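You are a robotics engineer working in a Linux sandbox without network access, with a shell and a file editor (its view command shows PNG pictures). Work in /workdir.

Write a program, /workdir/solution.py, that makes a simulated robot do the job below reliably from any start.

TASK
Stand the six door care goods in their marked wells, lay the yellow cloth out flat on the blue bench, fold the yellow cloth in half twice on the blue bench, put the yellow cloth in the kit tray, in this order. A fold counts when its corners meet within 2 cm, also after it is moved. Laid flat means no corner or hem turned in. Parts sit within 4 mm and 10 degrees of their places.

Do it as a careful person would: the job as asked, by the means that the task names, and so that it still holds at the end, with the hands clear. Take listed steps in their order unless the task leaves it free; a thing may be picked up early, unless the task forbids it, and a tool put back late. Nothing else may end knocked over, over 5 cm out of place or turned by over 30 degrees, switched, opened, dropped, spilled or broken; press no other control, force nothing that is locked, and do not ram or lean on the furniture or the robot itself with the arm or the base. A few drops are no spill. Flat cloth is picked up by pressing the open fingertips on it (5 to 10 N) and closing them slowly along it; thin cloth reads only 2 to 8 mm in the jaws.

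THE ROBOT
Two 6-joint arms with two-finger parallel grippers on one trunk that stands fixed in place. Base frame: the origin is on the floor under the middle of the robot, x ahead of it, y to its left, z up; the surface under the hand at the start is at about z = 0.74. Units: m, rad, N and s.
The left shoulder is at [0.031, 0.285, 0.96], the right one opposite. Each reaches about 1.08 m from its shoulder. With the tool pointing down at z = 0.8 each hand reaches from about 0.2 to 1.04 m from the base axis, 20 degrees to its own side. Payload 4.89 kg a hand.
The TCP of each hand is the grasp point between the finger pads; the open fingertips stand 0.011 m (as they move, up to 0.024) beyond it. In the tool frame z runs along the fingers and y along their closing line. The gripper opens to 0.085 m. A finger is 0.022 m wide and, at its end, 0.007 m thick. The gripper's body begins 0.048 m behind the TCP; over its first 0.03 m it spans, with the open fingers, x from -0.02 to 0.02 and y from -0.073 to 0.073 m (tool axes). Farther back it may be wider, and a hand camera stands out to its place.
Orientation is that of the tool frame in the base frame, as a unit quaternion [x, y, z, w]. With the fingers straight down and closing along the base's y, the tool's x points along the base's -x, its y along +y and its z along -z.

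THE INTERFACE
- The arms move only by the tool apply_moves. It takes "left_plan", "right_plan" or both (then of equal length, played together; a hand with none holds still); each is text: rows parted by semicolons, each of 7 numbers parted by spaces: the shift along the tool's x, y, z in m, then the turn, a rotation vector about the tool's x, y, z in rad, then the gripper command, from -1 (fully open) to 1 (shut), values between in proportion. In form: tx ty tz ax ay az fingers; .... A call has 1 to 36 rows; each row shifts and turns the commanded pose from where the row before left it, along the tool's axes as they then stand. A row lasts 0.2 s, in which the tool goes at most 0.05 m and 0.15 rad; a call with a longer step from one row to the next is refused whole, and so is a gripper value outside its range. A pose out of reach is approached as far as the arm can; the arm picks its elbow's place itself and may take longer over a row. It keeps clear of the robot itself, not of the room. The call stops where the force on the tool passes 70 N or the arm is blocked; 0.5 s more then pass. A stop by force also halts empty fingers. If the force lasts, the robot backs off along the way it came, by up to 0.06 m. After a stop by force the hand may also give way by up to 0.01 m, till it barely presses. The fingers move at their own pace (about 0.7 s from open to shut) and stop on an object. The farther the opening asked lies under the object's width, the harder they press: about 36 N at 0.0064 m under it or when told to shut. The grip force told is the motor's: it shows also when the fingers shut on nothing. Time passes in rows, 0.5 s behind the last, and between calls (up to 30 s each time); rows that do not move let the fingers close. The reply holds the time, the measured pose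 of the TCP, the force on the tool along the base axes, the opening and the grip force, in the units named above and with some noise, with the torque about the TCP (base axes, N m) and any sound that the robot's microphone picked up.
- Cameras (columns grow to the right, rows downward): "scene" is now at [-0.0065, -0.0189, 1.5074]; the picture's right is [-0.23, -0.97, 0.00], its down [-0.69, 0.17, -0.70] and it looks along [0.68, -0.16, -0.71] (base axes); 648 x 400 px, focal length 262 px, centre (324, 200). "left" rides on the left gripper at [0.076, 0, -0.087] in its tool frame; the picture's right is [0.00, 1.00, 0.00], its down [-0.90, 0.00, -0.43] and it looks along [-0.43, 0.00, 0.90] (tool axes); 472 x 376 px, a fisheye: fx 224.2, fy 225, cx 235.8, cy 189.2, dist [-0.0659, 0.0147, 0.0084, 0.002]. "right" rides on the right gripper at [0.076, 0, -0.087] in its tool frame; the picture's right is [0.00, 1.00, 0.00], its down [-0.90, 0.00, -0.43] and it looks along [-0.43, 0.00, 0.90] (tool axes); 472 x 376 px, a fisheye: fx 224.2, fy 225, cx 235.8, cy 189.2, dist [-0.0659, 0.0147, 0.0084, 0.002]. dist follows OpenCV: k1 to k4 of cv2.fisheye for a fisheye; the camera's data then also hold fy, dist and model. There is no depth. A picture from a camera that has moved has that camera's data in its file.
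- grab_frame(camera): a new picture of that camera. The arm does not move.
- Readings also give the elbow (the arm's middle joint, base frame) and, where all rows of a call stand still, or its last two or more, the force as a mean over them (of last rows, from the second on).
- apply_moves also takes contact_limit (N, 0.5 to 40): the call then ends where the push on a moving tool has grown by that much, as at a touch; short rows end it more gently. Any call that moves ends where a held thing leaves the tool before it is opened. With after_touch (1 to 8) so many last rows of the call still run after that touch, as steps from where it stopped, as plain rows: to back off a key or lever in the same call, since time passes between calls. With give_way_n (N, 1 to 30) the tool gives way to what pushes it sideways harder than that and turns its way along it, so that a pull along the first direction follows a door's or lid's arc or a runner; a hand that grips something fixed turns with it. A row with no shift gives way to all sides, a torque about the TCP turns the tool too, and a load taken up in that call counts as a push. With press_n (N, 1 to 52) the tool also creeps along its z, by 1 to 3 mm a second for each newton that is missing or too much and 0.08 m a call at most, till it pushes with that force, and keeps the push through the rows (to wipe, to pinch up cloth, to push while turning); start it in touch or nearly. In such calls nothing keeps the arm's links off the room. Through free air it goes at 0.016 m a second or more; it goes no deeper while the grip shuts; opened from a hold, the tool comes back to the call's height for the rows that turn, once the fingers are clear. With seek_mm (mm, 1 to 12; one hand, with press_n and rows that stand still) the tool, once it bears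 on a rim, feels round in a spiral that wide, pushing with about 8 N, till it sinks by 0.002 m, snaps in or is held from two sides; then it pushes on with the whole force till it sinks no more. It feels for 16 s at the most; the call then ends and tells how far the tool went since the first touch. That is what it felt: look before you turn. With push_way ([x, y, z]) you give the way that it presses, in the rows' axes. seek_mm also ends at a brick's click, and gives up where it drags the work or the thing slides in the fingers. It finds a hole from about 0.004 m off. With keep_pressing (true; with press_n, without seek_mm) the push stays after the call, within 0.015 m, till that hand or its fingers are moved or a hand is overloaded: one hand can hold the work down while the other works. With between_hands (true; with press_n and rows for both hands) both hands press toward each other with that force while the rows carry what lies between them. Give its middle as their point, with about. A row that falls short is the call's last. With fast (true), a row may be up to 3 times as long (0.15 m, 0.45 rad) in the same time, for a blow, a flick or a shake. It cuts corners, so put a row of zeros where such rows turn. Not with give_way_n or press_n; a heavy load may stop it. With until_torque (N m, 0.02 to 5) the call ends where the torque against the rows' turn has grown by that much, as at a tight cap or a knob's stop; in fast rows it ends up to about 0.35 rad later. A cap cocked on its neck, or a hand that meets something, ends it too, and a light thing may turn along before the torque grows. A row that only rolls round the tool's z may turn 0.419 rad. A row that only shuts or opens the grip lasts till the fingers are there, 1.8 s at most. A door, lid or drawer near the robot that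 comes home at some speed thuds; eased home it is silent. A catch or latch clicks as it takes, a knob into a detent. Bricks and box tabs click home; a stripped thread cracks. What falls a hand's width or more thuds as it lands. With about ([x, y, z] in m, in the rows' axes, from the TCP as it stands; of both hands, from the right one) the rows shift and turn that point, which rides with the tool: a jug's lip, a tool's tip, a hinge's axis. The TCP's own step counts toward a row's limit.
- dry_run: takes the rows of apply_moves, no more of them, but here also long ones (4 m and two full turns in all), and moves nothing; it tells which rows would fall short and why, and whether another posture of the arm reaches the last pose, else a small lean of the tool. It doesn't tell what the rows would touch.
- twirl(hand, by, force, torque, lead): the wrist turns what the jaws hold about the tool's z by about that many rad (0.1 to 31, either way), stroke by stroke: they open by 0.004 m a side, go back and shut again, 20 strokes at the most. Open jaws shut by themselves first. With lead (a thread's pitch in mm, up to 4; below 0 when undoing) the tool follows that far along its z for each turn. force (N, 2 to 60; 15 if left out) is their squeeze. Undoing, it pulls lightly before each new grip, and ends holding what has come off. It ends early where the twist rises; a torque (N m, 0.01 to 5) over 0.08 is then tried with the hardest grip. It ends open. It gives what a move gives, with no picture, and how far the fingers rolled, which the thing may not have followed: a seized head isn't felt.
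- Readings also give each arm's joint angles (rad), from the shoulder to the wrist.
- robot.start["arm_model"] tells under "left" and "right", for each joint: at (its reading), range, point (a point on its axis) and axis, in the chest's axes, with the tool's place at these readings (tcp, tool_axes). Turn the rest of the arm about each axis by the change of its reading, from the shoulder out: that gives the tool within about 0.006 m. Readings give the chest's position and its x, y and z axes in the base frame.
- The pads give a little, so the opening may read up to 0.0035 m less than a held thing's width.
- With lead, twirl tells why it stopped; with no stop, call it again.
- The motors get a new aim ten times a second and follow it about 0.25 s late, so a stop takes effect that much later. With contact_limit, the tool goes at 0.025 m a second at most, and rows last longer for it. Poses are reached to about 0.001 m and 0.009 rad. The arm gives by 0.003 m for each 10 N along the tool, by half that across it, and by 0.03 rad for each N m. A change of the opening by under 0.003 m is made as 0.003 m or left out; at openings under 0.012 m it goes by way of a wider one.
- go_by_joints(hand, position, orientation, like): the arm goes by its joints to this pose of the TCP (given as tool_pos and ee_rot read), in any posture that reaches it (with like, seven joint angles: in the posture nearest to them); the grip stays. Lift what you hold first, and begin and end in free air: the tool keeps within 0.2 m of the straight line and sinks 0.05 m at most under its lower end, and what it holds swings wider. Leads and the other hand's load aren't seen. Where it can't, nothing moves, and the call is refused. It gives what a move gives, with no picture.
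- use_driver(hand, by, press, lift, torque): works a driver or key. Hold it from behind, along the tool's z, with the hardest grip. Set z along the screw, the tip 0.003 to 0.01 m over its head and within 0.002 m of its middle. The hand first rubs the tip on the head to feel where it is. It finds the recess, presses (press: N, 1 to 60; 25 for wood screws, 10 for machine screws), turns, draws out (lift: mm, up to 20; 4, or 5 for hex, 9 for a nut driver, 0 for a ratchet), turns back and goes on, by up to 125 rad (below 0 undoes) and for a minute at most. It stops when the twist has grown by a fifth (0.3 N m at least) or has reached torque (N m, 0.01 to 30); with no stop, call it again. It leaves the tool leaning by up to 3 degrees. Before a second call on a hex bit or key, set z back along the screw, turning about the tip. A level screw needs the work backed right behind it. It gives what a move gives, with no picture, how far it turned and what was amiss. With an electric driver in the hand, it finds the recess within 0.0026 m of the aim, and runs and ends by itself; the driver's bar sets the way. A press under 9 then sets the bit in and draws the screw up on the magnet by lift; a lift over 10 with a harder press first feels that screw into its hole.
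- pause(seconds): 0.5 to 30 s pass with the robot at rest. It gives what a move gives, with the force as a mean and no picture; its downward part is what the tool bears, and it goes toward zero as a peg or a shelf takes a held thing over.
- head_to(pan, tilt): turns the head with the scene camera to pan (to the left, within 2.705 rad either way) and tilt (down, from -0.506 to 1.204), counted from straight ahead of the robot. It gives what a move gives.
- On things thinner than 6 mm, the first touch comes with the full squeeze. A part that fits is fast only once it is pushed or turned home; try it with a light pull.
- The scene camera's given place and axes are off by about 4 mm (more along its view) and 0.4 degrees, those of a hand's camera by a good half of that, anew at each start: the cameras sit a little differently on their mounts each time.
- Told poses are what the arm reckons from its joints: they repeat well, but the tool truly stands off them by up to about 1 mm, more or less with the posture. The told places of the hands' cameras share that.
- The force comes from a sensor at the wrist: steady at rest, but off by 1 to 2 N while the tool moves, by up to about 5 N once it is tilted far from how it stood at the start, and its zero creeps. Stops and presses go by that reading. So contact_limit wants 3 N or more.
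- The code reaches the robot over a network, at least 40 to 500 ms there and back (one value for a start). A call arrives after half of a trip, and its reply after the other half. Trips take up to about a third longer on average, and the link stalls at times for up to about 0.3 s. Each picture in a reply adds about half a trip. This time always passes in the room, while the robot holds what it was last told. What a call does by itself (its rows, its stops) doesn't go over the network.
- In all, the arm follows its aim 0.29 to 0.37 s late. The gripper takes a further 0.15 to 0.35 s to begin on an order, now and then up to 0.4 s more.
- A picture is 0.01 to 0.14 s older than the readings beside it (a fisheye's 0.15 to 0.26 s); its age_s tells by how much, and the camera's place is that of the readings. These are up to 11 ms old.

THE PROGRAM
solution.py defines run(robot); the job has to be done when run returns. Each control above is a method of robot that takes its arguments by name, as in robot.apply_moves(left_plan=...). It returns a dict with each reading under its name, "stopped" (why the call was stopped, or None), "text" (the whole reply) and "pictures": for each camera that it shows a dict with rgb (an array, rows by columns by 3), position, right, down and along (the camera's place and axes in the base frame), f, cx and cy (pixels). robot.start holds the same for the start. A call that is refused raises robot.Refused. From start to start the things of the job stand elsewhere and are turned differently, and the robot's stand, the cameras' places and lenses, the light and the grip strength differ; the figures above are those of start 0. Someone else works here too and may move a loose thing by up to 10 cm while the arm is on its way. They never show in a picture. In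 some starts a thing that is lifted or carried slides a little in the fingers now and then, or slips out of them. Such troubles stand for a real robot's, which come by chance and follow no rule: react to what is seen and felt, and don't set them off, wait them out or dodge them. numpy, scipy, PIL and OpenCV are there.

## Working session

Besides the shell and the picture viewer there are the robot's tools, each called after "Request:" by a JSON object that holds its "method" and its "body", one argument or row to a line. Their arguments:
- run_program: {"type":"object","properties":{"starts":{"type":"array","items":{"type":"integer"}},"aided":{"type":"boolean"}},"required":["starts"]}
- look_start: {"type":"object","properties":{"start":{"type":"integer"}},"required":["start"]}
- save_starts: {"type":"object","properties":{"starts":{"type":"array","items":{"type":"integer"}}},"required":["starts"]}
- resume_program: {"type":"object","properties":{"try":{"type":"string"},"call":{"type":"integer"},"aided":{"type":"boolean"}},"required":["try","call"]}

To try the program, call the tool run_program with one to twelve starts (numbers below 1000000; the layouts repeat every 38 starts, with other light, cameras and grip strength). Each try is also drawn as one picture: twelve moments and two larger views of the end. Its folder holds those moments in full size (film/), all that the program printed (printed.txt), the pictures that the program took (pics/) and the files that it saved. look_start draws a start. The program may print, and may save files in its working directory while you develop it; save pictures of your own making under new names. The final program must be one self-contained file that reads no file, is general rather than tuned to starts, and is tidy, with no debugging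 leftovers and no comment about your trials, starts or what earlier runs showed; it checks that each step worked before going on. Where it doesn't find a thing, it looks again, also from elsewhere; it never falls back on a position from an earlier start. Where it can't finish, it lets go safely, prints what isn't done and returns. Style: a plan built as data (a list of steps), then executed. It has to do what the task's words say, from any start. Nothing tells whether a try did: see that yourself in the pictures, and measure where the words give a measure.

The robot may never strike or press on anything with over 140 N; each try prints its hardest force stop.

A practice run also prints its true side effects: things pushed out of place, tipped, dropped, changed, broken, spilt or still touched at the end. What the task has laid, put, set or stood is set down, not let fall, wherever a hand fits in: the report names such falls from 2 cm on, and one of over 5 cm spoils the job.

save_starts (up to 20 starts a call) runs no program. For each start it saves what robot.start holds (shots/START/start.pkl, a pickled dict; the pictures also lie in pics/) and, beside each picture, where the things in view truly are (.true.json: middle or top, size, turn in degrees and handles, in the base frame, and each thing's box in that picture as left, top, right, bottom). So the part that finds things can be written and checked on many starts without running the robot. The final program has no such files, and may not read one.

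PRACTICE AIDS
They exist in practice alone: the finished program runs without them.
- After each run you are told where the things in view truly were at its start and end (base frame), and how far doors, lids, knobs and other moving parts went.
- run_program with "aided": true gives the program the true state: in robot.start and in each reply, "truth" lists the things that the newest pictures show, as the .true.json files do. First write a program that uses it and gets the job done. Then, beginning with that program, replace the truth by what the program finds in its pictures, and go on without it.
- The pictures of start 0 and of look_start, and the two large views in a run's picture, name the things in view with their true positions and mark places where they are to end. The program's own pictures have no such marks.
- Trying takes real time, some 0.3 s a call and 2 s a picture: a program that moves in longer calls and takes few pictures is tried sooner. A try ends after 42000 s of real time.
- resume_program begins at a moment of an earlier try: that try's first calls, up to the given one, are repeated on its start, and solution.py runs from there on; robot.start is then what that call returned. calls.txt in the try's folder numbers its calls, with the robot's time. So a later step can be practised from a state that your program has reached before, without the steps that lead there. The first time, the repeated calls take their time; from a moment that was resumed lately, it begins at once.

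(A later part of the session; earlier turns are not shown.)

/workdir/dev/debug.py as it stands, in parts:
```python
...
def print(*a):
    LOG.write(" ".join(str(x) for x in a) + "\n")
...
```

```bash
cd /workdir; cat src/b_rig.py src/f_plan.py; cat dev/exp34.py; cat build.sh final.sh; cat dev/seq2.py
```

```text
def upright(yaw=0.0):
    """Fingers straight down; at yaw 0 they close along y and the camera is on the robot's side."""
    return Rot.from_euler("z", yaw).as_matrix() @ np.diag([-1.0, 1.0, -1.0])


def attitude(R):
    """An orientation as tilt about x and y and yaw; between two of these the wrist never passes its stop."""
    axis = np.cross(-Z, R[:, 2])
    tilt = axis / np.sinc(np.arctan2(np.linalg.norm(axis), -R[2, 2]) / np.pi)
    camera = Rot.from_rotvec(-tilt).apply(R[:, 0])
    return np.array([*tilt[:2], np.arctan2(-camera[1], -camera[0])])


def orientation(tilt_x, tilt_y, yaw):
    return Rot.from_rotvec([tilt_x, tilt_y, 0]).as_matrix() @ upright(yaw)


def tip_reach(gap):
    """How far the fingertips stand beyond the TCP at this opening."""
    return 0.011 + 0.013 * (1 - (gap / OPEN) ** 2.2)


def posture(hand, p, R):
    """The shoulder's pan in this pose, and how much farther the arm could stretch."""
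    wrist = np.asarray(p, float) - 0.242 * R[:, 2] - [0.06, 0.42 * SIDE[hand], 0.96]
    pan = np.arctan2(wrist[1], wrist[0]) + SIDE[hand] * np.arcsin(min(1.0, 0.134 / np.hypot(*wrist[:2])))
    normal = at(across(heading(pan)))
    wrist = wrist - 0.1 * unit(np.cross(R[:, 2], normal))
    return pan, 0.8165 - np.linalg.norm(wrist - normal * (wrist @ normal))


class Rig:
    """Moves the hands through poses given in the base frame."""

    def __init__(self, robot):
        self.robot = robot
        self.now = robot.start
        self.aim = {h: self.pose(h) for h in HANDS}
        self.gap = {h: OPEN for h in HANDS}
        self.mount = {h: np.zeros(6) for h in HANDS}

    def pose(self, hand):
        return np.array(self.now[hand + "_tool_pos"], float), Rot.from_quat(self.now[hand + "_ee_rot"]).as_matrix()

    def width(self, hand):
        return self.now[hand + "_grip_width"]

    def look(self, camera):
        self.robot.pause(seconds=0.5)
        return View(self.robot.grab_frame(camera=camera)["pictures"][camera], self.mount[camera])

    def move(self, ways, speed=0.22, rows=1, **options):
        """ways: for each hand its stations (position, orientation, opening); None keeps a value."""
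        last = {h: (*self.aim[h], self.gap[h]) for h in ways}
        tracks = {h: [] for h in ways}
        for leg in zip(*ways.values()):
            goals = {h: [old if new is None else new for old, new in zip(last[h], (*station, None, None, None))]
                     for h, station in zip(ways, leg)}
            turns = {h: attitude(goals[h][1]) - attitude(last[h][1]) for h in ways}
            count = int(np.ceil(max([rows] + [(np.hypot(*turn[:2]) + abs(turn[2])) / 0.145 for turn in turns.values()]
                                    + [np.linalg.norm(goals[h][0] - last[h][0]) / (0.2 * speed) for h in ways]) - 1e-6))
            for h in ways:
                (p0, R0, g0), (p1, R1, g1) = last[h], goals[h]
                tracks[h] += [(p0 + (p1 - p0) * s, orientation(*attitude(R0) + turns[h] * s), g0 + (g1 - g0) * s)
                              for s in np.arange(1, count + 1) / count]
                last[h] = (np.array(p1, float), R1, g1)
        total = len(next(iter(tracks.values())))
        for first in range(0, total, 35):
            part = {h: track[first:first + 35] for h, track in tracks.items()}
            if not self.play({h: track + track[-1:] * (not options) for h, track in part.items()}, options):
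                return False
        return True

    def play(self, tracks, options):
        """Runs one call. False where it ended at a touch that was asked for; any other stop is trouble."""
        plans = {}
        for h, track in tracks.items():
            (p0, R0), rows = self.aim[h], []
            for p, R, gap in track:
                row = [*(R0.T @ (p - p0)), *Rot.from_matrix(R0.T @ R).as_rotvec(), np.clip(1 - 2 * gap / OPEN, -1, 1)]
                rows.append(" ".join(f"{v:.6f}" for v in row))
                p0, R0 = p, R
            plans[h + "_plan"] = ";".join(rows)
        try:
            self.now = self.robot.apply_moves(**plans, **options)
        except self.robot.Refused as refusal:
            raise Trouble(f"a move was refused: {refusal}")
        for h, track in tracks.items():
            self.aim[h], self.gap[h] = self.pose(h), track[-1][2]
        stopped, off = self.now["stopped"], max(np.linalg.norm(self.aim[h][0] - tracks[h][-1][0]) for h in tracks)
        if stopped and "contact_limit" in options:
            return False
        if stopped or (off > 0.015 and "press_n" not in options):
            raise Trouble(stopped or "a hand fell short of its aim")
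        return True

    def hold_still(self, hands, rows, gap=None, **options):
        self.move({h: [(None, None, gap)] for h in hands}, rows=rows, **options)

    def rise(self, hand, z):
        if self.aim[hand][0][2] < z - 0.005:
            self.move({hand: [(at(self.aim[hand][0], z),)]})

    def set_gap(self, hands, gap):
        try:
            self.move({h: [(None, None, gap), ()] for h in hands})
        except Trouble:
            self.move({h: [(None, None, gap), ()] for h in hands})


MISHAPS = (Trouble, ValueError, IndexError, cv2.error)     # the last three: a picture shows too little to measure


@dataclass(frozen=True)
class Step:
    name: str
    act: object
    recover: object = None  # what makes ready for another try
    tries: int = 3
    needs: str = None       # the cloth's shape that the step starts from


PLAN = [
    Step("find the tray's wells", find_wells),
    Step("find the goods", find_goods),
    *[Step(f"stand good {number} of 6 in its well", stand_next_good, regain_good, 8) for number in range(1, 7)],
    Step("slide the tray aside", make_room, let_go_of_tray, needs="loose"),
    Step("lay the cloth out flat", spread, regain_cloth, 7),
    Step("fold the cloth in half", first_fold, regain_cloth, 5, "flat"),
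    Step("turn the cloth lengthwise", turn_lengthwise, regain_cloth, 4, "wide"),
    Step("fold the cloth in half again", second_fold, regain_cloth, 4, "long"),
    Step("slide the tray near", bring_tray_near, let_go_of_tray, needs="quarter"),
    Step("put the cloth in the tray", stow, regain_cloth, 4, "quarter"),
    Step("bring the tray to its own place", put_tray_back, let_go_of_tray),
]


def perform(job, step):
    """Tries a step till it is done or the cloth no longer lies as it needs. False where the tries run out."""
    for job.attempt in range(step.tries):
        try:
            if DEV: tag(step.act.__name__.split("_")[-1])
            if job.attempt and step.recover:
                step.recover(job)
            if step.needs in (None, job.shape):
                step.act(job)
            return True
        except MISHAPS as trouble:
            print(f"{step.name}: {trouble}")
    with suppress(*MISHAPS):
        if step.recover:
            step.recover(job)
    return False


def let_go(job):
    """Puts down a good that is still held and lifts both hands clear."""
    with suppress(Trouble):
        if job.held is not None and holds_good(job):
            set_down(job)
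    for hand in HANDS:
        with suppress(Trouble):
            job.rig.rise(hand, TRAVEL)


def run(robot):
    job, number, needs = Job(robot), 0, [step.needs for step in PLAN]
    for _ in range(len(PLAN) + 12):
        if number == len(PLAN) or not perform(job, PLAN[number]):
            break
        number = number + 1 if needs[number] in (None, job.shape) else needs.index(job.shape)
    if number < len(PLAN):
        print("Not done:", "; ".join(step.name for step in PLAN[number:]))
    let_go(job)


# forced mishaps: one in the spread, one later
def PEEK(t): pass
FAULT = {}
_take, _hang = take_near_edge, hang
def take_near_edge(job, overhang, layers=1, alike=False):
    if not FAULT:
        rng = np.random.default_rng(int(abs(job.rig.robot.start["right_tool_pos"][0] * 1e4 + job.tray.middle[0] * 1e6)))
        FAULT.update(first=rng.choice(["deep", "deep", "slipL1", "slipR1", "slipL2", "slipR2"]), later=rng.choice(["gf1", "gturn", "gf2", "gstow"]), n=0, hangs=0)
        print("FAULTS", FAULT)
    FAULT["n"] += 1; stage = TAG[0]
    deep = FAULT["first"] == "deep" and FAULT["n"] == 1
    pair = _take(job, 0.05 if deep else overhang, layers, alike)
    if deep or stage == FAULT["later"]:
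        if not deep: FAULT["later"] = None
        raise Trouble("FORCED miss")
    return pair
def hang(pair, y):
    _hang(pair, y); FAULT["hangs"] += 1
    if FAULT["first"][:4] == "slip" and int(FAULT["first"][5]) == FAULT["hangs"]:
        hand = "left" if FAULT["first"][4] == "L" else "right"
        pair.rig.set_gap([hand], 0.03); pair.rig.set_gap([hand], 0.0)
        raise Trouble("FORCED slip")
del PLAN[1:8]
#!/bin/sh
# dev build: ./build.sh [extra files]
cat src/a_view.py src/b_rig.py src/c_find.py src/d_goods.py src/e_cloth.py src/f_plan.py dev/debug.py "$@" > solution.py
python -m py_compile solution.py
#!/bin/sh
# final build: the sources without their DEV lines
cat src/a_view.py src/b_rig.py src/c_find.py src/d_goods.py src/e_cloth.py src/f_plan.py | grep -v "^ *if DEV:" > "${1:-solution.py}"
python -m py_compile "${1:-solution.py}"
# seq2.py RUN starts... : strips of the wide surveys of a dev run, up to the first flat one, with true corners -> pics/m.png
import sys,glob,pickle,numpy as np,cv2
sys.path.insert(0,'/workdir/dev'); from ld import source
S=type('S',(),source('a_view','b_rig','c_find','d_goods','e_cloth'))
run=sys.argv[1]; rows=[]; N=13; W=140; st=.5/W
for s in sys.argv[2:]:
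    ims=[]; last=None
    for f in sorted(glob.glob(f'/workdir/runs/{run}_start{s}/d*_right.pkl'))[2:]:
        p=pickle.load(open(f,'rb'))
        if abs(p['right'][0]+1)>.02 or abs(p['position'][2]-1.117)>.006: continue
        T=[t for t in p['truth'] if t['name']=='yellow cloth']
        if not T: continue
        K=np.array(T[0]['own_corners'])
        if last is not None and abs(K-last).max()<.004: continue
        last=K
        im=np.clip(S.View(p,p['mount']).sample(S.grid(.55,1.05,-.34,.16,.742,st)),0,255).astype(np.uint8)[::-1,::-1,::-1][:W,:W].copy()
        for k,q in enumerate(K): cv2.circle(im,(int((.16-q[1])/st),int((1.05-q[0])/st)),2,[(0,0,255),(0,160,0),(255,0,0),(0,0,0)][k],-1)
        cv2.putText(im,s+' '+f.split('/')[-1][1:-10],(2,10),0,.36,(255,255,255),1); ims.append(im)
        if T[0]['lies_open']>.97: break
    ims=ims[2:]
    while len(ims)%N: ims.append(0*ims[0])
    rows+=[np.hstack(ims[i:i+N]) for i in range(0,len(ims),N)]
cv2.imwrite('/workdir/pics/m.png',np.vstack(rows))
```

```bash
cd /workdir; cat src/a_view.py; cat dev/debug.py; ls runs | tail -30
```

```text
"""Packs the door care kit: six goods into their wells, then the cloth, spread, folded twice and laid in the tray."""
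from contextlib import suppress
from dataclasses import dataclass

import cv2
import numpy as np
from scipy import ndimage, optimize
from scipy.spatial.transform import Rotation as Rot

HANDS = ("left", "right")
SIDE = {"left": 1, "right": -1}
OTHER = {"left": "right", "right": "left"}
X, Y, Z = np.eye(3)
OPEN = 0.085
BENCH = 0.74
FRONT = 0.59
BENCH_COLOUR = np.array([115.0, 135.0, 170.0])


class Trouble(Exception):
    """A step did not do what it should."""


def unit(v):
    return np.asarray(v, float) / np.linalg.norm(v, axis=-1, keepdims=True)


def dot(a, b):
    return np.sum(a * b, -1, keepdims=True)


def at(xy, z=0.0):
    return np.array([xy[0], xy[1], z], float)


def across(v):
    """The level direction a quarter turn to the left of v."""
    return np.array([-v[1], v[0]])


def heading(angle):
    return np.array([np.cos(angle), np.sin(angle)])


class View:
    """A picture with its camera's geometry, its colours balanced on the blue bench."""

    def __init__(self, pic, mount=np.zeros(6)):
        self.rgb = np.ascontiguousarray(pic["rgb"][..., :3]).astype(np.float32)
        self.told = np.array(pic["position"], float), np.array([pic["right"], pic["down"], pic["along"]], float)
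        self.origin, self.axes = self.mounted(mount)
        self.focal = np.array([pic["f"], pic.get("fy", pic["f"])], float)
        self.centre = np.array([pic["cx"], pic["cy"]], float)
        self.dist = None if pic.get("dist") is None else np.array(pic["dist"], float)
        blurred = cv2.GaussianBlur(self.rgb, (0, 0), 0.8)
        self.pale_yellow = np.float32((blurred[..., :2].min(-1) > 243) & (blurred[..., 2] < 243))     # where red and green are clipped
        bench = self.sample(grid(0.62, 1.06, -0.62, 0.46, BENCH, 0.005)).reshape(-1, 3)
        bench = bench[(bench[:, 2] > 1.08 * bench[:, 0]) & (bench[:, 2] > 60)]
        if len(bench) > 50:
            usual, glare = np.median(bench, 0), np.clip((self.rgb - 225) / 30, 0, 1)
            self.rgb *= np.float32(BENCH_COLOUR / usual if usual[2] < 245 else 0.75)
            self.rgb += glare * (self.rgb.max(-1, keepdims=True) - self.rgb)

    def mounted(self, mount):
        """The camera's place and axes where it sits off its told ones by this shift and turn."""
        origin, axes = self.told
        return origin + mount[:3] @ axes, Rot.from_rotvec(mount[3:]).as_matrix() @ axes

    def pixels(self, points):
        q = (np.asarray(points, float) - self.origin) @ self.axes.T
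        if self.dist is None:
            return self.centre + self.focal * q[..., :2] / np.maximum(q[..., 2:], 1e-6)
        r = np.linalg.norm(q[..., :2], axis=-1, keepdims=True) + 1e-12
        angle = np.arctan2(r, q[..., 2:])
        return self.centre + self.focal * q[..., :2] / r * angle * np.polyval([*self.dist[::-1], 1], angle ** 2)

    def shows(self, points):
        """Which points lie in the picture, clear of its round border and of the gripper."""
        u, v = np.moveaxis(self.pixels(points) - self.centre, -1, 0)
        return (v > 12 - self.centre[1]) & (np.hypot(u, v) < 215) & (v < np.where(abs(u) < 60, 110, 25))

    def sample(self, points, image=None):
        """The picture's colours at an array of points (two or more leading axes)."""
        uv = self.pixels(points).astype(np.float32)
        flat = uv.reshape(len(uv), -1, 2)
        found = cv2.remap(self.rgb if image is None else image, flat[..., 0], flat[..., 1], cv2.INTER_LINEAR)
        return found.reshape(uv.shape[:-1] + found.shape[2:])


def grid(x0, x1, y0, y1, z, step):
    gx, gy = np.meshgrid(np.arange(x0, x1, step), np.arange(y0, y1, step), indexing="ij")
    return np.stack([gx, gy, np.full_like(gx, z)], -1)


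# ---- debugging layer ----
import pickle, time, traceback
LOG = open("log.txt", "w", buffering=1)
def print(*a):
    LOG.write(" ".join(str(x) for x in a) + "\n")
np.set_printoptions(precision=4, suppress=True, linewidth=200)
TAG = ["look"]; COUNT = [0]; TRUTH = [None]; KNOWN = {}
_play = Rig.play
def play(self, tracks, options):
    t = time.time()
    try:
        return _play(self, tracks, options)
    finally:
        extra = {k: v for k, v in self.now.items() if ("reach" in k or k == "stopped" or "sound" in k or "heard" in k) and v}
        print(f"  t={self.now['t']:.1f}", *[f"{h[0]} {self.pose(h)[0]} e{np.linalg.norm(self.pose(h)[0] - tracks[h][-1][0]) * 1000:.1f} w={self.width(h):.4f} g={self.now[h + '_grasp_force']} F={self.now[h + '_force']}" for h in tracks], options or "", str(extra)[:260] if extra else "", f"({time.time() - t:.0f}s)")
Rig.play = play
_look = Rig.look
class Tap:
    def __init__(self, robot): self.robot = robot
    def __getattr__(self, k): return getattr(self.robot, k)
    def grab_frame(self, camera):
        r = self.robot.grab_frame(camera=camera)
        TRUTH[0] = r.get("truth"); COUNT[0] += 1
        pickle.dump(dict(r["pictures"][camera], truth=TRUTH[0], mount=RIG[0].mount[camera], now={k: v for k, v in RIG[0].now.items() if k not in ("pictures", "arm_model")}), open(f"d{COUNT[0]:03d}_{TAG[0]}_{camera}.pkl", "wb"))
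        for c in TRUTH[0] or []:
            if "centre" in c:
                old = KNOWN.get(c["name"]); KNOWN[c["name"]] = c
                if c["name"] != "yellow cloth" and (old is None or np.linalg.norm(np.subtract(old["centre"], c["centre"])) > 0.0015 or old["tilt"] != c["tilt"]):
                    print("THING", TAG[0], c["name"], c["centre"], "yaw", c["yaw"], "tilt", c["tilt"])
            if c["name"] == "yellow cloth":
                print("CLOTH", TAG[0], c["own_corners"], c["top_z"], c["lies_open"])
        return r
RIG = [None]
_init = Rig.__init__
def init(self, robot):
    RIG[0] = self
    _init(self, Tap(robot)); self.mount['scene'] = np.zeros(6)
    for h in HANDS:
        w = self.now[h + "_grip_width"]
        self.gap[h] = OPEN if w > 0.08 else 0.0 if w < 0.01 else w
Rig.__init__ = init
def tag(t):
    TAG[0] = t
    print("==", t)
def slide(rig, y0, y1):
    R = upright(np.pi / 2)
    rig.move({"right": [(np.array([0.6635, y0, 0.87]), R, 0.03), (np.array([0.6635, y0, 0.777]),)]})
    rig.set_gap(["right"], 0.0)
    rig.move({"right": [(np.array([0.6635, y1, 0.777]),)]}, speed=0.06)
    rig.set_gap(["right"], 0.03)
    rig.move({"right": [(np.array([0.6635, y1, 0.87]),)]})
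def DEV(t):
    old = TAG[0]; TAG[0] = t
    for cam in DEVCAMS: RIG[0].look(cam)
    TAG[0] = old
DEVCAMS = ["right"]
def show(c):
    print("OUTLINE area", round(c.area, 3), "len", c.lengths, "blunt", c.blunt, "waves", np.array(c.waves), "corners", np.round(c.corners, 3).tolist())
    return c
_perform = perform
def perform(job, step):
    done = _perform(job, step)
    if not done and step.act is stand_next_good:
        print("GIVEUP", job.good.name); job.waiting.remove(job.good); return True
    return done
if "run" in globals():
    _run = run
    def run(robot):
        try:
            _run(robot)
            tag("final"); RIG[0].look("scene"); print("END t", RIG[0].now["t"])
        except Exception:
            print(traceback.format_exc())
ALWAYS = False
def PEEK(t):
    if TAG[0] == "gf1":
        old = TAG[0]; TAG[0] = t
        for cam in HANDS: RIG[0].look(cam)
        TAG[0] = old
def FORCE(job, shift): return shift
054_start166
054_start167
054_start168
054_start169
054_start170
054_start171
055_start172
055_start173
055_start174
055_start175
055_start176
055_start177
055_start178
055_start179
055_start180
055_start208
055_start213
055_start246
056_start764
056_start765
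056_start770
056_start773
056_start778
056_start783
056_start787
056_start789
056_start791
056_start794
056_start796
056_start825
```

```bash
cd /workdir; export OMP_NUM_THREADS=1; python dev/seq2.py 056 764 796 825 778 794 773 765; for s in 764 796 825 778 794 773 765; do echo "--- $s"; grep -E "FAULTS|ACT|^lay the|Not done|^fold|^turn|^put" runs/056_start$s/log.txt | cut -c1-110 | tr '\n' '|'; echo; done
```

```text
--- 764
ACT pull_apart|ACT draw_out|FAULTS {'first': np.str_('slipR2'), 'later': np.str_('gf1'), 'n': 0, 'hangs': 0}|ACT draw_out|lay the cloth out flat: FORCED slip|ACT draw_by_side|lay the cloth out flat: a hand fell short of its aim|ACT draw_by_side|lay the cloth out flat: a hand fell short of its aim|ACT draw_by_side|lay the cloth out flat: a hand fell short of its aim|ACT draw_by_side|lay the cloth out flat: a hand fell short of its aim|ACT draw_by_side|lay the cloth out flat: a hand fell short of its aim|ACT draw_by_side|lay the cloth out flat: a hand fell short of its aim|Not done: lay the cloth out flat; fold the cloth in half; turn the cloth lengthwise; fold the cloth in half ag|
--- 796
ACT pull_apart|ACT draw_out|FAULTS {'first': np.str_('slipL2'), 'later': np.str_('gstow'), 'n': 0, 'hangs': 0}|ACT draw_out|lay the cloth out flat: FORCED slip|ACT draw_by_side|lay the cloth out flat: a hand fell short of its aim|ACT draw_by_side|lay the cloth out flat: a hand fell short of its aim|ACT draw_by_side|lay the cloth out flat: a hand fell short of its aim|ACT draw_by_side|lay the cloth out flat: a hand fell short of its aim|ACT draw_by_side|lay the cloth out flat: a hand fell short of its aim|ACT draw_by_side|lay the cloth out flat: a hand fell short of its aim|Not done: lay the cloth out flat; fold the cloth in half; turn the cloth lengthwise; fold the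 cloth in half ag|
--- 825
ACT pull_apart|ACT draw_out|FAULTS {'first': np.str_('slipL2'), 'later': np.str_('gf1'), 'n': 0, 'hangs': 0}|ACT draw_out|lay the cloth out flat: FORCED slip|ACT pull_apart|ACT pull_apart|lay the cloth out flat: stopped in row 12 (right hand): the force on the tool passed its limit at 79 N (the re|ACT pull_apart|ACT lift_heap|ACT pull_apart|lay the cloth out flat: the cloth does not lie flat yet|ACT pull_apart|ACT draw_out|ACT pull_apart|lay the cloth out flat: the cloth does not lie flat yet|ACT pull_apart|ACT lift_heap|ACT pull_apart|lay the cloth out flat: the cloth does not lie flat yet|ACT draw_out|ACT pull_apart|ACT pull_apart|lay the cloth out flat: stopped in row 8 (left hand): the force on the tool passed its limit at 85 N (the read|ACT pull_apart|ACT lift_heap|ACT lift_heap|lay the cloth out flat: the cloth does not lie flat yet|Not done: lay the cloth out flat; fold the cloth in half; turn the cloth lengthwise; fold the cloth in half ag|
--- 778
ACT pull_apart|ACT draw_out|FAULTS {'first': np.str_('slipL1'), 'later': np.str_('gstow'), 'n': 0, 'hangs': 0}|lay the cloth out flat: FORCED slip|ACT draw_out|ACT draw_by_side|ACT draw_out|put the cloth in the tray: FORCED miss|
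--- 794
ACT pull_apart|ACT draw_out|FAULTS {'first': np.str_('slipL1'), 'later': np.str_('gstow'), 'n': 0, 'hangs': 0}|lay the cloth out flat: a hand has missed the cloth or a layer of it|ACT draw_out|lay the cloth out flat: FORCED slip|ACT draw_by_side|lay the cloth out flat: a hand has missed the cloth or a layer of it|ACT draw_out|put the cloth in the tray: FORCED miss|
--- 773
ACT pull_apart|ACT draw_out|FAULTS {'first': np.str_('slipR2'), 'later': np.str_('gstow'), 'n': 0, 'hangs': 0}|ACT draw_out|lay the cloth out flat: FORCED slip|ACT pull_apart|ACT draw_out|ACT draw_by_side|lay the cloth out flat: the cloth does not lie flat yet|ACT draw_out|put the cloth in the tray: FORCED miss|
--- 765
ACT pull_apart|ACT draw_out|FAULTS {'first': np.str_('slipR1'), 'later': np.str_('gturn'), 'n': 0, 'hangs': 0}|lay the cloth out flat: FORCED slip|ACT pull_apart|ACT pull_apart|lay the cloth out flat: stopped in row 12 (right hand): the force on the tool passed its limit at 82 N (the re|ACT pull_apart|ACT lift_heap|ACT draw_out|lay the cloth out flat: a hand has missed the cloth or a layer of it|ACT draw_out|ACT draw_out|ACT draw_out|turn the cloth lengthwise: FORCED miss|
```

View /workdir/pics/m.png

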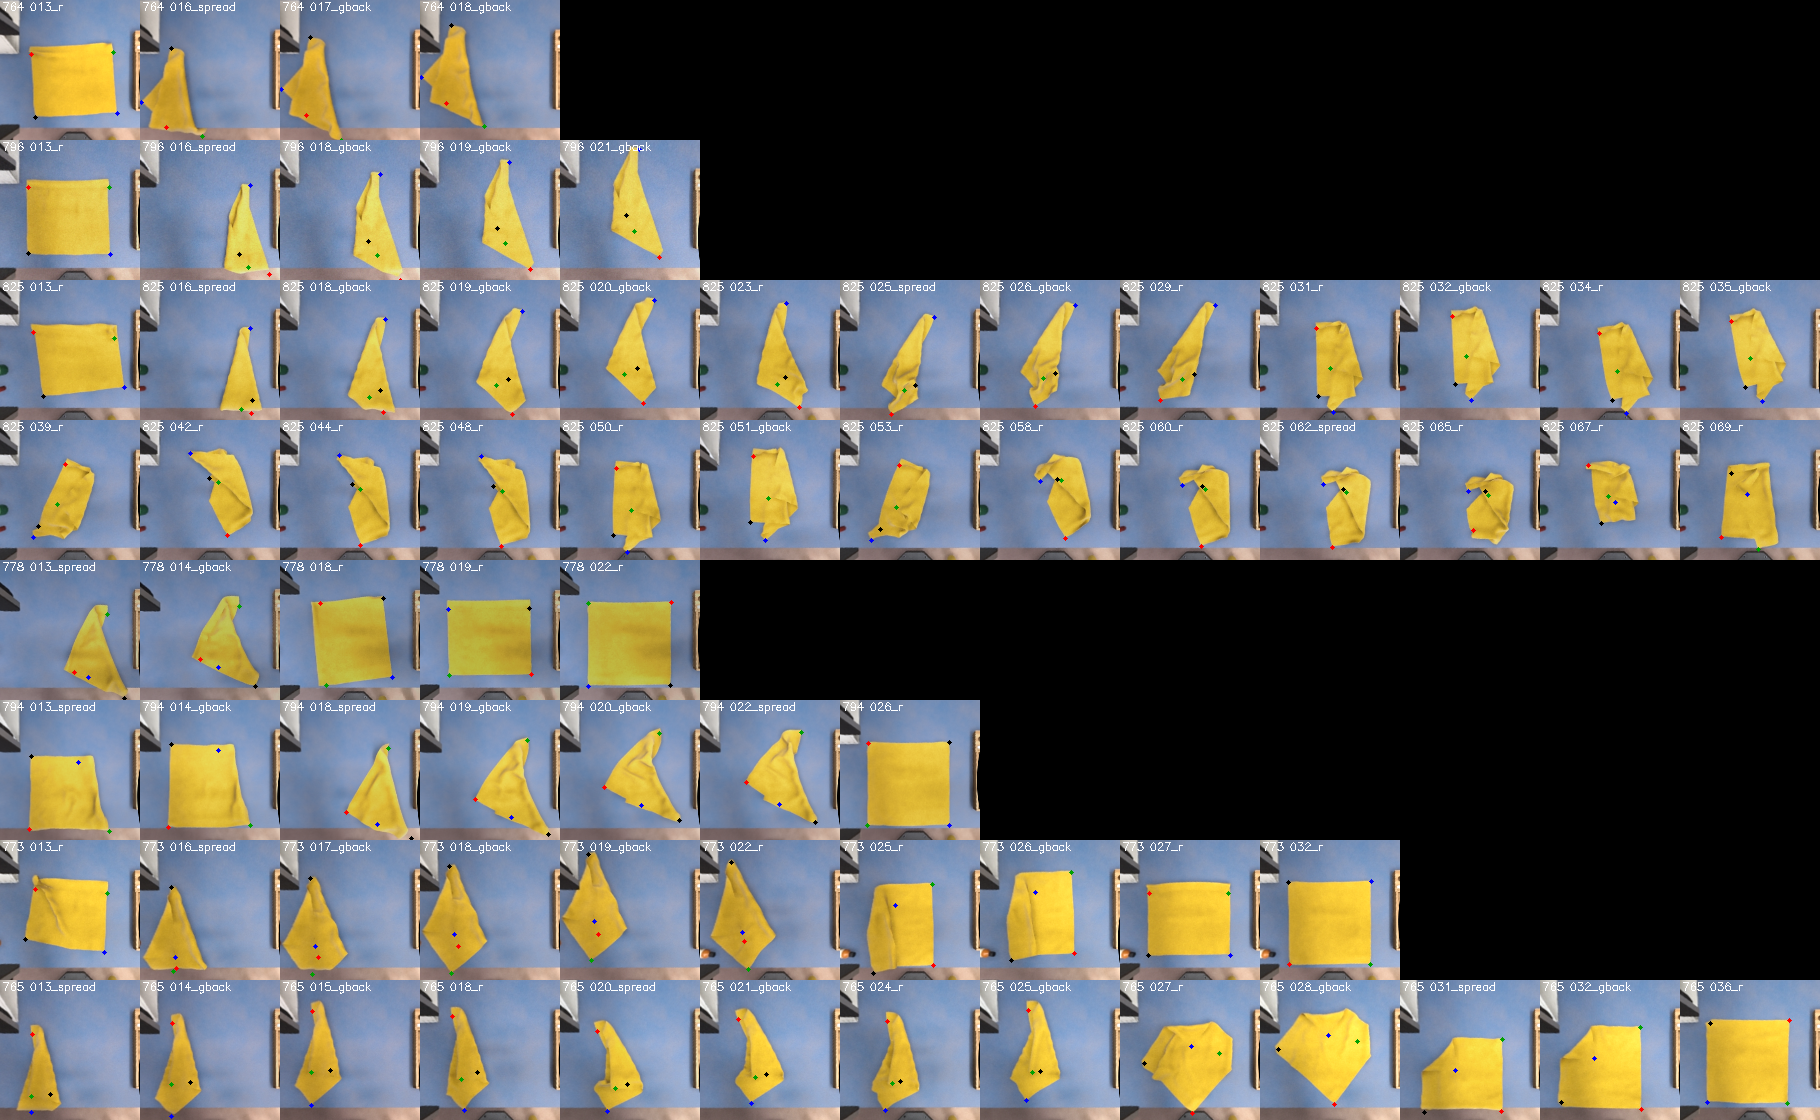

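```bash
cd /workdir; cat > dev/acts.py <<'E'
# acts.py RUN... : remedy sequences with the outline's area and tip distance before each
import sys,glob,re,numpy as np
for run in sys.argv[1:]:
    for d in sorted(glob.glob(f'/workdir/runs/{run}_start*')):
        out=[];a=None
        try: L=open(d+'/log.txt').read().split('\n')
        except: continue
        for l in L:
            if l.startswith('OUTLINE'):
                a=float(l.split()[2]); c=np.array(eval(l.split('corners')[1])); n=np.linalg.norm(c[0]-c[3])
            if l.startswith('ACT'): out.append(f"{dict(pull_apart='P',draw_out='D',draw_by_side='S',lift_heap='L').get(l.split()[1],l.split()[1])}({a:.2f},{n:.2f})")
            if l.startswith('lay the cloth'): out.append('!slip' if 'FORCED slip' in l else '!F' if 'force on' in l else '!far' if 'short' in l else '!miss' if 'miss' in l else '!')
            if l.startswith('== gf1'): out.append('FLAT'); break
        print(d.split('/')[-1],' '.join(out))
E
python dev/acts.py 047 051 052 056
```

```text
047_start10 P(0.33,0.23) D(0.69,0.27) D(0.92,0.29)
047_start13 P(0.25,0.07) D(0.56,0.25) D(0.91,0.29)
047_start2 P(0.33,0.08) D(0.70,0.26) D(0.91,0.29)
047_start21 P(0.34,0.24) D(0.71,0.25) D(0.76,0.26) D(0.91,0.29)
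047_start23 P(0.31,0.29) D(0.71,0.25) D(0.92,0.32)
047_start26 P(0.25,0.05) D(0.60,0.26) D(0.91,0.29) D(1.02,0.29)
047_start28 P(0.28,0.11) D(0.55,0.26) D(0.92,0.29)
047_start29 P(0.30,0.28) D(0.58,0.26) D(0.99,0.29) P(0.31,0.28) P(0.37,0.18) P(0.40,0.22) D(0.46,0.23) D(0.92,0.30)
047_start4 P(0.36,0.23) D(0.70,0.25) D(0.91,0.29)
047_start5 P(0.30,0.43) D(0.59,0.28) D(0.63,0.27) D(0.62,0.29) D(0.87,0.29)
047_start6 P(0.31,0.22) D(0.61,0.20) D(0.93,0.30)
047_start8 P(0.30,0.19) D(0.72,0.28) P(0.39,0.20) P(0.40,0.19) D(0.48,0.30) D(0.77,0.29) D(1.01,0.29)
051_start762 P(0.33,0.08) D(0.66,0.24) D(0.90,0.29) FLAT
051_start764 P(0.36,0.23) D(0.74,0.25) D(0.91,0.29) FLAT
051_start765 P(0.30,0.53) D(0.60,0.28) D(0.91,0.29) FLAT
051_start766 P(0.31,0.23) D(0.64,0.23) !miss D(0.65,0.25) D(0.80,0.29) FLAT
051_start768 P(0.30,0.19) D(0.73,0.27) D(0.91,0.29) FLAT
051_start770 P(0.32,0.22) D(0.64,0.25) D(0.92,0.29) FLAT
051_start772 P(0.27,0.09) D(0.55,0.25) D(0.86,0.29) FLAT
051_start773 P(0.25,0.07) D(0.56,0.27) D(0.83,0.29) FLAT
051_start781 P(0.34,0.23) D(0.73,0.26) D(0.91,0.29) FLAT
051_start787 P(0.32,0.16) D(0.68,0.25) D(0.89,0.30) FLAT
051_start794 P(0.27,0.18) D(0.54,0.25) D(0.92,0.30) FLAT
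051_start796 P(0.30,0.16) D(0.51,0.22) D(0.85,0.30) FLAT
052_start764 P(0.36,0.20) D(0.71,0.25) D(0.84,0.30) FLAT
052_start765 P(0.30,0.44) D(0.58,0.27) D(0.91,0.29) FLAT
052_start770 P(0.32,0.22) D(0.65,0.25) D(0.88,0.29) FLAT
052_start773 P(0.25,0.07) D(0.56,0.25) D(0.85,0.29) FLAT
052_start787 P(0.32,0.16) D(0.66,0.24) D(0.81,0.30) FLAT
052_start789 P(0.30,0.25) D(0.58,0.26) D(0.91,0.29) FLAT
052_start791 P(0.30,0.33) D(0.56,0.25) D(0.85,0.29) FLAT
052_start794 P(0.27,0.19) D(0.60,0.26) D(0.92,0.29) FLAT
052_start825 P(0.32,0.17) D(0.70,0.26) ! D(0.70,0.27) D(0.83,0.29) FLAT
052_start827 P(0.30,0.25) D(0.62,0.28) D(0.91,0.29) FLAT
052_start834 P(0.30,0.15) D(0.56,0.17) D(0.86,0.29) FLAT
052_start863 P(0.32,0.16) D(0.69,0.22) D(0.88,0.29) FLAT
056_start764 P(0.36,0.20) D(0.71,0.25) D(0.86,0.29) !slip S(0.45,0.21) !far S(0.45,0.21) !far S(0.45,0.21) !far S(0.45,0.21) !far S(0.45,0.21) !far S(0.45,0.21) !far
056_start765 P(0.30,0.46) D(0.59,0.29) !slip P(0.37,0.27) P(0.36,0.35) !F P(0.37,0.28) L(0.40,0.24) D(0.85,0.30) !miss D(0.91,0.34) D(1.01,0.29) D(1.03,0.29) FLAT
056_start770 P(0.32,0.22) D(0.67,0.25) !miss D(0.87,0.29) FLAT
056_start773 P(0.25,0.07) D(0.54,0.24) D(0.78,0.29) !slip P(0.55,0.39) D(0.54,0.58) S(0.80,0.25) ! D(0.89,0.29) FLAT
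056_start778 P(0.31,0.44) D(0.66,0.26) !slip D(0.44,0.28) S(0.91,0.27) D(0.93,0.30) FLAT
056_start783 P(0.31,0.29) D(0.70,0.24) !miss D(0.89,0.28) FLAT
056_start787 P(0.32,0.16) D(0.71,0.25) !miss D(0.90,0.30) D(1.02,0.30) FLAT
056_start789 P(0.30,0.26) D(0.59,0.27) !miss D(0.89,0.29) D(1.02,0.29) FLAT
056_start791 P(0.29,0.17) D(0.57,0.25) !miss D(0.73,0.30) D(0.92,0.29) FLAT
056_start794 P(0.27,0.19) D(0.61,0.26) !miss D(0.88,0.29) !slip S(0.48,0.26) !miss D(0.47,0.28) FLAT
056_start796 P(0.30,0.16) D(0.57,0.25) D(0.91,0.30) !slip S(0.44,0.20) !far S(0.44,0.19) !far S(0.44,0.20) !far S(0.44,0.20) !far S(0.44,0.20) !far S(0.44,0.20) !far
056_start825 P(0.32,0.16) D(0.70,0.26) D(0.84,0.29) !slip P(0.41,0.20) P(0.39,0.19) !F P(0.36,0.17) L(0.37,0.21) P(0.47,0.42) ! P(0.47,0.19) D(0.42,0.16) P(0.43,0.14) ! P(0.43,0.14) L(0.43,0.14) P(0.49,0.37) ! D(0.42,0.16) P(0.42,0.14) P(0.41,0.13) !F P(0.41,0.13) L(0.37,0.14) L(0.35,0.15) !
```

```bash
cd /workdir; cat src/d_goods.py | sed -n 1,60p; grep -n "class Job" -A32 src/*.py | head -60; grep -n "def make_room" -B32 -A40 src/d_goods.py
```

```text
CARRY = BENCH + 0.048   # the height of a carried good's foot
TRAVEL = 0.93           # the height at which an empty hand clears the goods
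AISLE = FRONT + 0.04    # goods go along the bench's front at this x
LEAFLET = 0.9           # the leaflet leans behind this x
LANE = -0.09            # both hands reach the whole cloth where its middle is at this y


class Job:
    """The robot and what it has found out so far."""

    def __init__(self, robot):
        self.rig = Rig(robot)
        self.attempt = 0
        self.tray = None
        self.home = None        # the tray's y before it was slid
        self.wells = {}         # each good's well, in the tray's axes
        self.feet = {}          # where each good stands
        self.waiting = []       # the goods that are not yet in their wells
        self.good, self.hand, self.held = None, "right", None   # the good in work, its hand, its foot in that tool's frame
        self.before = []        # views of the tray without the good in work
        self.cloth, self.shape = None, "loose"
        self.pulls = 0          # how often the cloth was taken as a heap
        self.ragged = False     # whether its near hem is still curled from that
        self.redraws = 0        # how often the cloth lay flat but for a corner

    def elsewhere(self):
        """A shift of the places to look from, another one for each try of a step."""
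        return self.attempt % 4 * np.array([-0.02, 0.015, 0.02])

    def gate(self):
        """Where the left hand, which cannot reach the wells, leaves goods for the right one."""
        return np.array([AISLE + 0.01, self.tray.middle[1] + 0.43])

    def hand_for(self, p):
        left, right = (posture(hand, at(p, TRAVEL), upright())[1] for hand in HANDS)
        return "left" if p[1] > self.gate()[1] + 0.06 or right < min(0.02, left) else "right"

    def way_from(self, p):
        """The way to the tray's bay: along the bench's front, round the cloth, and squarely over the near wall."""
        (x, y), gate = self.tray.middle, self.gate()
        entry = np.clip(p[1], y - 0.06, y + 0.06)
        way = [gate if p[1] > gate[1] else (AISLE, p[1]), (AISLE, entry), (x - 0.06, entry)]
        return way[2:] if p[0] > x - 0.14 and p[1] < y + 0.135 else way

    def others(self):
        return {good: foot for good, foot in self.feet.items() if good is not self.good}


def park(job, hand):
    job.rig.rise(hand, TRAVEL)
    place, (p, R) = (0.60, job.tray.middle[1] + 0.75) if hand == "left" else (0.75, job.tray.middle[1]), job.rig.aim[hand]
    if np.linalg.norm(p[:2] - place) > 0.01:
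        job.rig.move({hand: [(at(place, 0.98), upright(attitude(R)[2]))]})


def look_round(rig, hand, p):
    """Three views from one place, with the hand turned a quarter further for each."""
    views, order = [], 1 if attitude(rig.aim[hand][1])[2] < 0 else -1
src/d_goods.py:10:class Job:
src/d_goods.py-11-    """The robot and what it has found out so far."""
src/d_goods.py-12-
src/d_goods.py-13-    def __init__(self, robot):
src/d_goods.py-14-        self.rig = Rig(robot)
src/d_goods.py-15-        self.attempt = 0
src/d_goods.py-16-        self.tray = None
src/d_goods.py-17-        self.home = None        # the tray's y before it was slid
src/d_goods.py-18-        self.wells = {}         # each good's well, in the tray's axes
src/d_goods.py-19-        self.feet = {}          # where each good stands
src/d_goods.py-20-        self.waiting = []       # the goods that are not yet in their wells
src/d_goods.py-21-        self.good, self.hand, self.held = None, "right", None   # the good in work, its hand, its foot in that tool's frame
src/d_goods.py-22-        self.before = []        # views of the tray without the good in work
src/d_goods.py-23-        self.cloth, self.shape = None, "loose"
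src/d_goods.py-24-        self.pulls = 0          # how often the cloth was taken as a heap
src/d_goods.py-25-        self.ragged = False     # whether its near hem is still curled from that
src/d_goods.py-26-        self.redraws = 0        # how often the cloth lay flat but for a corner
src/d_goods.py-27-
src/d_goods.py-28-    def elsewhere(self):
src/d_goods.py-29-        """A shift of the places to look from, another one for each try of a step."""
src/d_goods.py-30-        return self.attempt % 4 * np.array([-0.02, 0.015, 0.02])
src/d_goods.py-31-
src/d_goods.py-32-    def gate(self):
src/d_goods.py-33-        """Where the left hand, which cannot reach the wells, leaves goods for the right one."""
src/d_goods.py-34-        return np.array([AISLE + 0.01, self.tray.middle[1] + 0.43])
src/d_goods.py-35-
src/d_goods.py-36-    def hand_for(self, p):
src/d_goods.py-37-        left, right = (posture(hand, at(p, TRAVEL), upright())[1] for hand in HANDS)
src/d_goods.py-38-        return "left" if p[1] > self.gate()[1] + 0.06 or right < min(0.02, left) else "right"
src/d_goods.py-39-
src/d_goods.py-40-    def way_from(self, p):
src/d_goods.py-41-        """The way to the tray's bay: along the bench's front, round the cloth, and squarely over the near wall."""
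src/d_goods.py-42-        (x, y), gate = self.tray.middle, self.gate()
358-        if abs(axis[2]) < 0.2 and roll_clear(job, foot, axis):
359-            foot, axis = find_again(job)
360-    if axis[2] < 0.95:
361-        if DEV: tag("standup")
362-        stand_up(job, foot, axis)
363-
364-
365-def slide_tray(job, limit):
366-    """Slides the tray by its right wall to its own place, or to this y where that lies farther right."""
367-    rig = job.rig
368-    find_tray(job)
369-    home = job.tray.middle[1] if job.home is None else job.home
370-    goal = min(home, limit)
371-    shift = goal - job.tray.middle[1]
372-    if abs(shift) < 0.012:
373-        return
374-    wall = job.tray.point(0.005, 0.0035 - Tray.HALF[1], Tray.RIM + 0.007)
375-    rig.move({"right": [(at(wall, TRAVEL), upright(), 0.035), (wall + 0.025 * Z,)]})
376-    if not rig.move({"right": [(wall,)]}, speed=0.025, contact_limit=6):
377-        raise Trouble("a finger has met the tray")
378-    rig.set_gap(["right"], 0.003)
379-    if not 0.004 < rig.width("right") < 0.012:
380-        raise Trouble("the tray's wall is not in the jaws")
381-    job.home = home
382-    rig.move({"right": [(wall + shift * Y,)]}, speed=0.05)
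383-    rig.set_gap(["right"], 0.03)
384-    job.tray.middle[1] = goal
385-    find_tray(job)
386-    if abs(goal - job.tray.middle[1]) > 0.012:
387-        raise Trouble("the tray has not followed")
388-
389-
390:def make_room(job):
391-    slide_tray(job, LANE - 0.34)
392-
393-
394-def bring_tray_near(job):
395-    """To where both hands reach its bay and it is still clear of the folded cloth."""
396-    slide_tray(job, LANE - 0.235)
397-
398-
399-def put_tray_back(job):
400-    slide_tray(job, np.inf)
401-
402-
403-def let_go_of_tray(job):
404-    job.rig.set_gap(["right"], 0.035)
```

```bash
cd /workdir; grep -H -i -E "cloth" runs/0{35,44,45,49,53,54,55}_start*/printed.txt | cut -c1-230 | sed 's#runs/##; s#/printed.txt##' | awk -F: '{k=$1":"$2":"$3; if(k!=p)print; p=k}' | head -90
```

```text
035_start102:lay the cloth out flat: the cloth does not lie flat yet
035_start102:lay the cloth out flat: a hand has missed the cloth or a layer of it
035_start102:a corner of the cloth is not flat
035_start102:fold the cloth in half again: a hand has missed the cloth or a layer of it
035_start105:lay the cloth out flat: the cloth does not lie flat yet
035_start107:a corner of the cloth is not flat
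035_start108:lay the cloth out flat: the cloth does not lie flat yet
035_start108:a corner of the cloth is not flat
035_start108:lay the cloth out flat: the cloth does not lie flat yet
035_start108:a corner of the cloth is not flat
035_start108:lay the cloth out flat: the cloth does not lie flat yet
035_start108:a corner of the cloth is not flat
035_start108:lay the cloth out flat: the cloth does not lie flat yet
035_start108:a corner of the cloth is not flat
035_start108:fold the cloth in half again: a hand has missed the cloth or a layer of it
035_start108:Not done: fold the cloth in half again; slide the tray back; put the cloth in the tray
035_start109:Not done: stand good 3 of 6 in its well; stand good 4 of 6 in its well; stand good 5 of 6 in its well; stand good 6 of 6 in its well; slide the tray aside; lay the cloth out flat; fold the cloth in ha
035_start111:a corner of the cloth is not flat
044_start115:a corner of the cloth is not flat
044_start116:lay the cloth out flat: the cloth does not lie flat yet
044_start116:lay the cloth out flat: a hand has missed the cloth or a layer of it
044_start116:a corner of the cloth is not flat
044_start116:lay the cloth out flat: the cloth does not lie flat yet
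044_start116:a corner of the cloth is not flat
044_start117:lay the cloth out flat: the cloth does not lie flat yet
044_start119:fold the cloth in half: stopped in row 8 (left hand): the held thing left the tool; the commanded pose is now the measured one
044_start123:a corner of the cloth is not flat
044_start123:lay the cloth out flat: the cloth does not lie flat yet
044_start123:a corner of the cloth is not flat
045_start124:lay the cloth out flat: the cloth does not lie flat yet
045_start124:lay the cloth out flat: a hand has missed the cloth or a layer of it
045_start124:lay the cloth out flat: the cloth does not lie flat yet
045_start124:a corner of the cloth is not flat yet
045_start124:lay the cloth out flat: the cloth does not lie flat yet
045_start124:lay the cloth out flat: stopped in row 8 (right hand): the held thing left the tool; the commanded pose is now the measured one
045_start124:Not done: lay the cloth out flat; fold the cloth in half; turn the cloth lengthwise; fold the cloth in half again; slide the tray back; put the cloth in the tray
045_start126:a corner of the cloth is not flat yet
045_start126:lay the cloth out flat: the cloth does not lie flat yet
045_start128:lay the cloth out flat: the cloth does not lie flat yet
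045_start129:lay the cloth out flat: the cloth does not lie flat yet
045_start130:lay the cloth out flat: the cloth does not lie flat yet
045_start133:lay the cloth out flat: stopped in row 4 (left hand): the force on the tool passed its limit at 70 N (the readings are from after the stop); the commanded pose is now the measured one
045_start135:a corner of the cloth is not flat yet
045_start137:a corner of the cloth is not flat yet
045_start137:lay the cloth out flat: the cloth does not lie flat yet
045_start137:a corner of the cloth is not flat yet
049_start141:a corner of the cloth is not flat yet
049_start141:lay the cloth out flat: the cloth does not lie flat yet
049_start141:a corner of the cloth is not flat yet
049_start141:fold the cloth in half: a hand has missed the cloth or a layer of it
049_start141:turn the cloth lengthwise: a hand has missed the cloth or a layer of it
049_start141:fold the cloth in half again: a hand has missed the cloth or a layer of it
049_start141:lay the cloth out flat: the cloth does not lie flat yet
049_start141:lay the cloth out flat: a hand has missed the cloth or a layer of it
049_start143:fold the cloth in half: a hand has missed the cloth or a layer of it
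049_start144:a corner of the cloth is not flat yet
053_start148:turn the cloth lengthwise: the cloth lies loose, not long
053_start148:lay the cloth out flat: stopped in row 7 (right hand): the force on the tool passed its limit at 83 N (the readings are from after the stop); the commanded pose is now the measured one
053_start148:lay the cloth out flat: the cloth does not lie flat yet
053_start152:fold the cloth in half: a hand has missed the cloth or a layer of it
053_start152:fold the cloth in half: the hem sits askew in the jaws
053_start155:lay the cloth out flat: a hand has missed the cloth or a layer of it
054_start160:fold the cloth in half: stopped in row 10 (left hand): the held thing left the tool; the commanded pose is now the measured one
054_start160:fold the cloth in half: a hand fell short of its aim
054_start160:lay the cloth out flat: the cloth does not lie flat yet
054_start160:lay the cloth out flat: a hand has missed the cloth or a layer of it
054_start161:fold the cloth in half: the hem sits askew in the jaws
054_start164:fold the cloth in half: the hem sits askew in the jaws
054_start165:fold the cloth in half: the hem sits askew in the jaws
054_start170:put the cloth in the tray: a hand has missed the cloth or a layer of it
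054_start170:lay the cloth out flat: stopped in row 7 (right hand): the force on the tool passed its limit at 83 N (the readings are from after the stop); the commanded pose is now the measured one
054_start170:lay the cloth out flat: stopped in row 6 (left hand): the force on the tool passed its limit at 93 N (the readings are from after the stop); the commanded pose is now the measured one
054_start170:lay the cloth out flat: the cloth does not lie flat yet
054_start170:lay the cloth out flat: stopped in row 9 (right hand): the force on the tool passed its limit at 70 N (the readings are from after the stop); the commanded pose is now the measured one
054_start170:lay the cloth out flat: stopped in row 8 (left hand): the force on the tool passed its limit at 77 N (the readings are from after the stop); the commanded pose is now the measured one
054_start170:Not done: lay the cloth out flat; fold the cloth in half; turn the cloth lengthwise; fold the cloth in half again; slide the tray back; put the cloth in the tray
055_start177:lay the cloth out flat: stopped in row 10 (right hand): the held thing left the tool; the commanded pose is now the measured one
055_start177:lay the cloth out flat: stopped in row 8 (right hand): the held thing left the tool; the commanded pose is now the measured one
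055_start177:lay the cloth out flat: a hand has missed the cloth or a layer of it
055_start177:lay the cloth out flat: the cloth is not in view
055_start177:Not done: lay the cloth out flat; fold the cloth in half; turn the cloth lengthwise; fold the cloth in half again; slide the tray near; put the cloth in the tray; bring the tray to its own place
055_start179:lay the cloth out flat: stopped in row 5 (left hand): the held thing left the tool; the commanded pose is now the measured one
055_start179:lay the cloth out flat: stopped in row 4 (left hand): the held thing left the tool; the commanded pose is now the measured one
055_start179:fold the cloth in half: the hem sits askew in the jaws
055_start180:lay the cloth out flat: a hand has missed the cloth or a layer of it
055_start213:fold the cloth in half: the hem sits askew in the jaws
055_start246:lay the cloth out flat: a hand has missed the cloth or a layer of it
055_start246:lay the cloth out flat: the cloth is not in view
055_start246:Not done: lay the cloth out flat; fold the cloth in half; turn the cloth lengthwise; fold the cloth in half again; slide the tray near; put the cloth in the tray; bring the tray to its own place
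```

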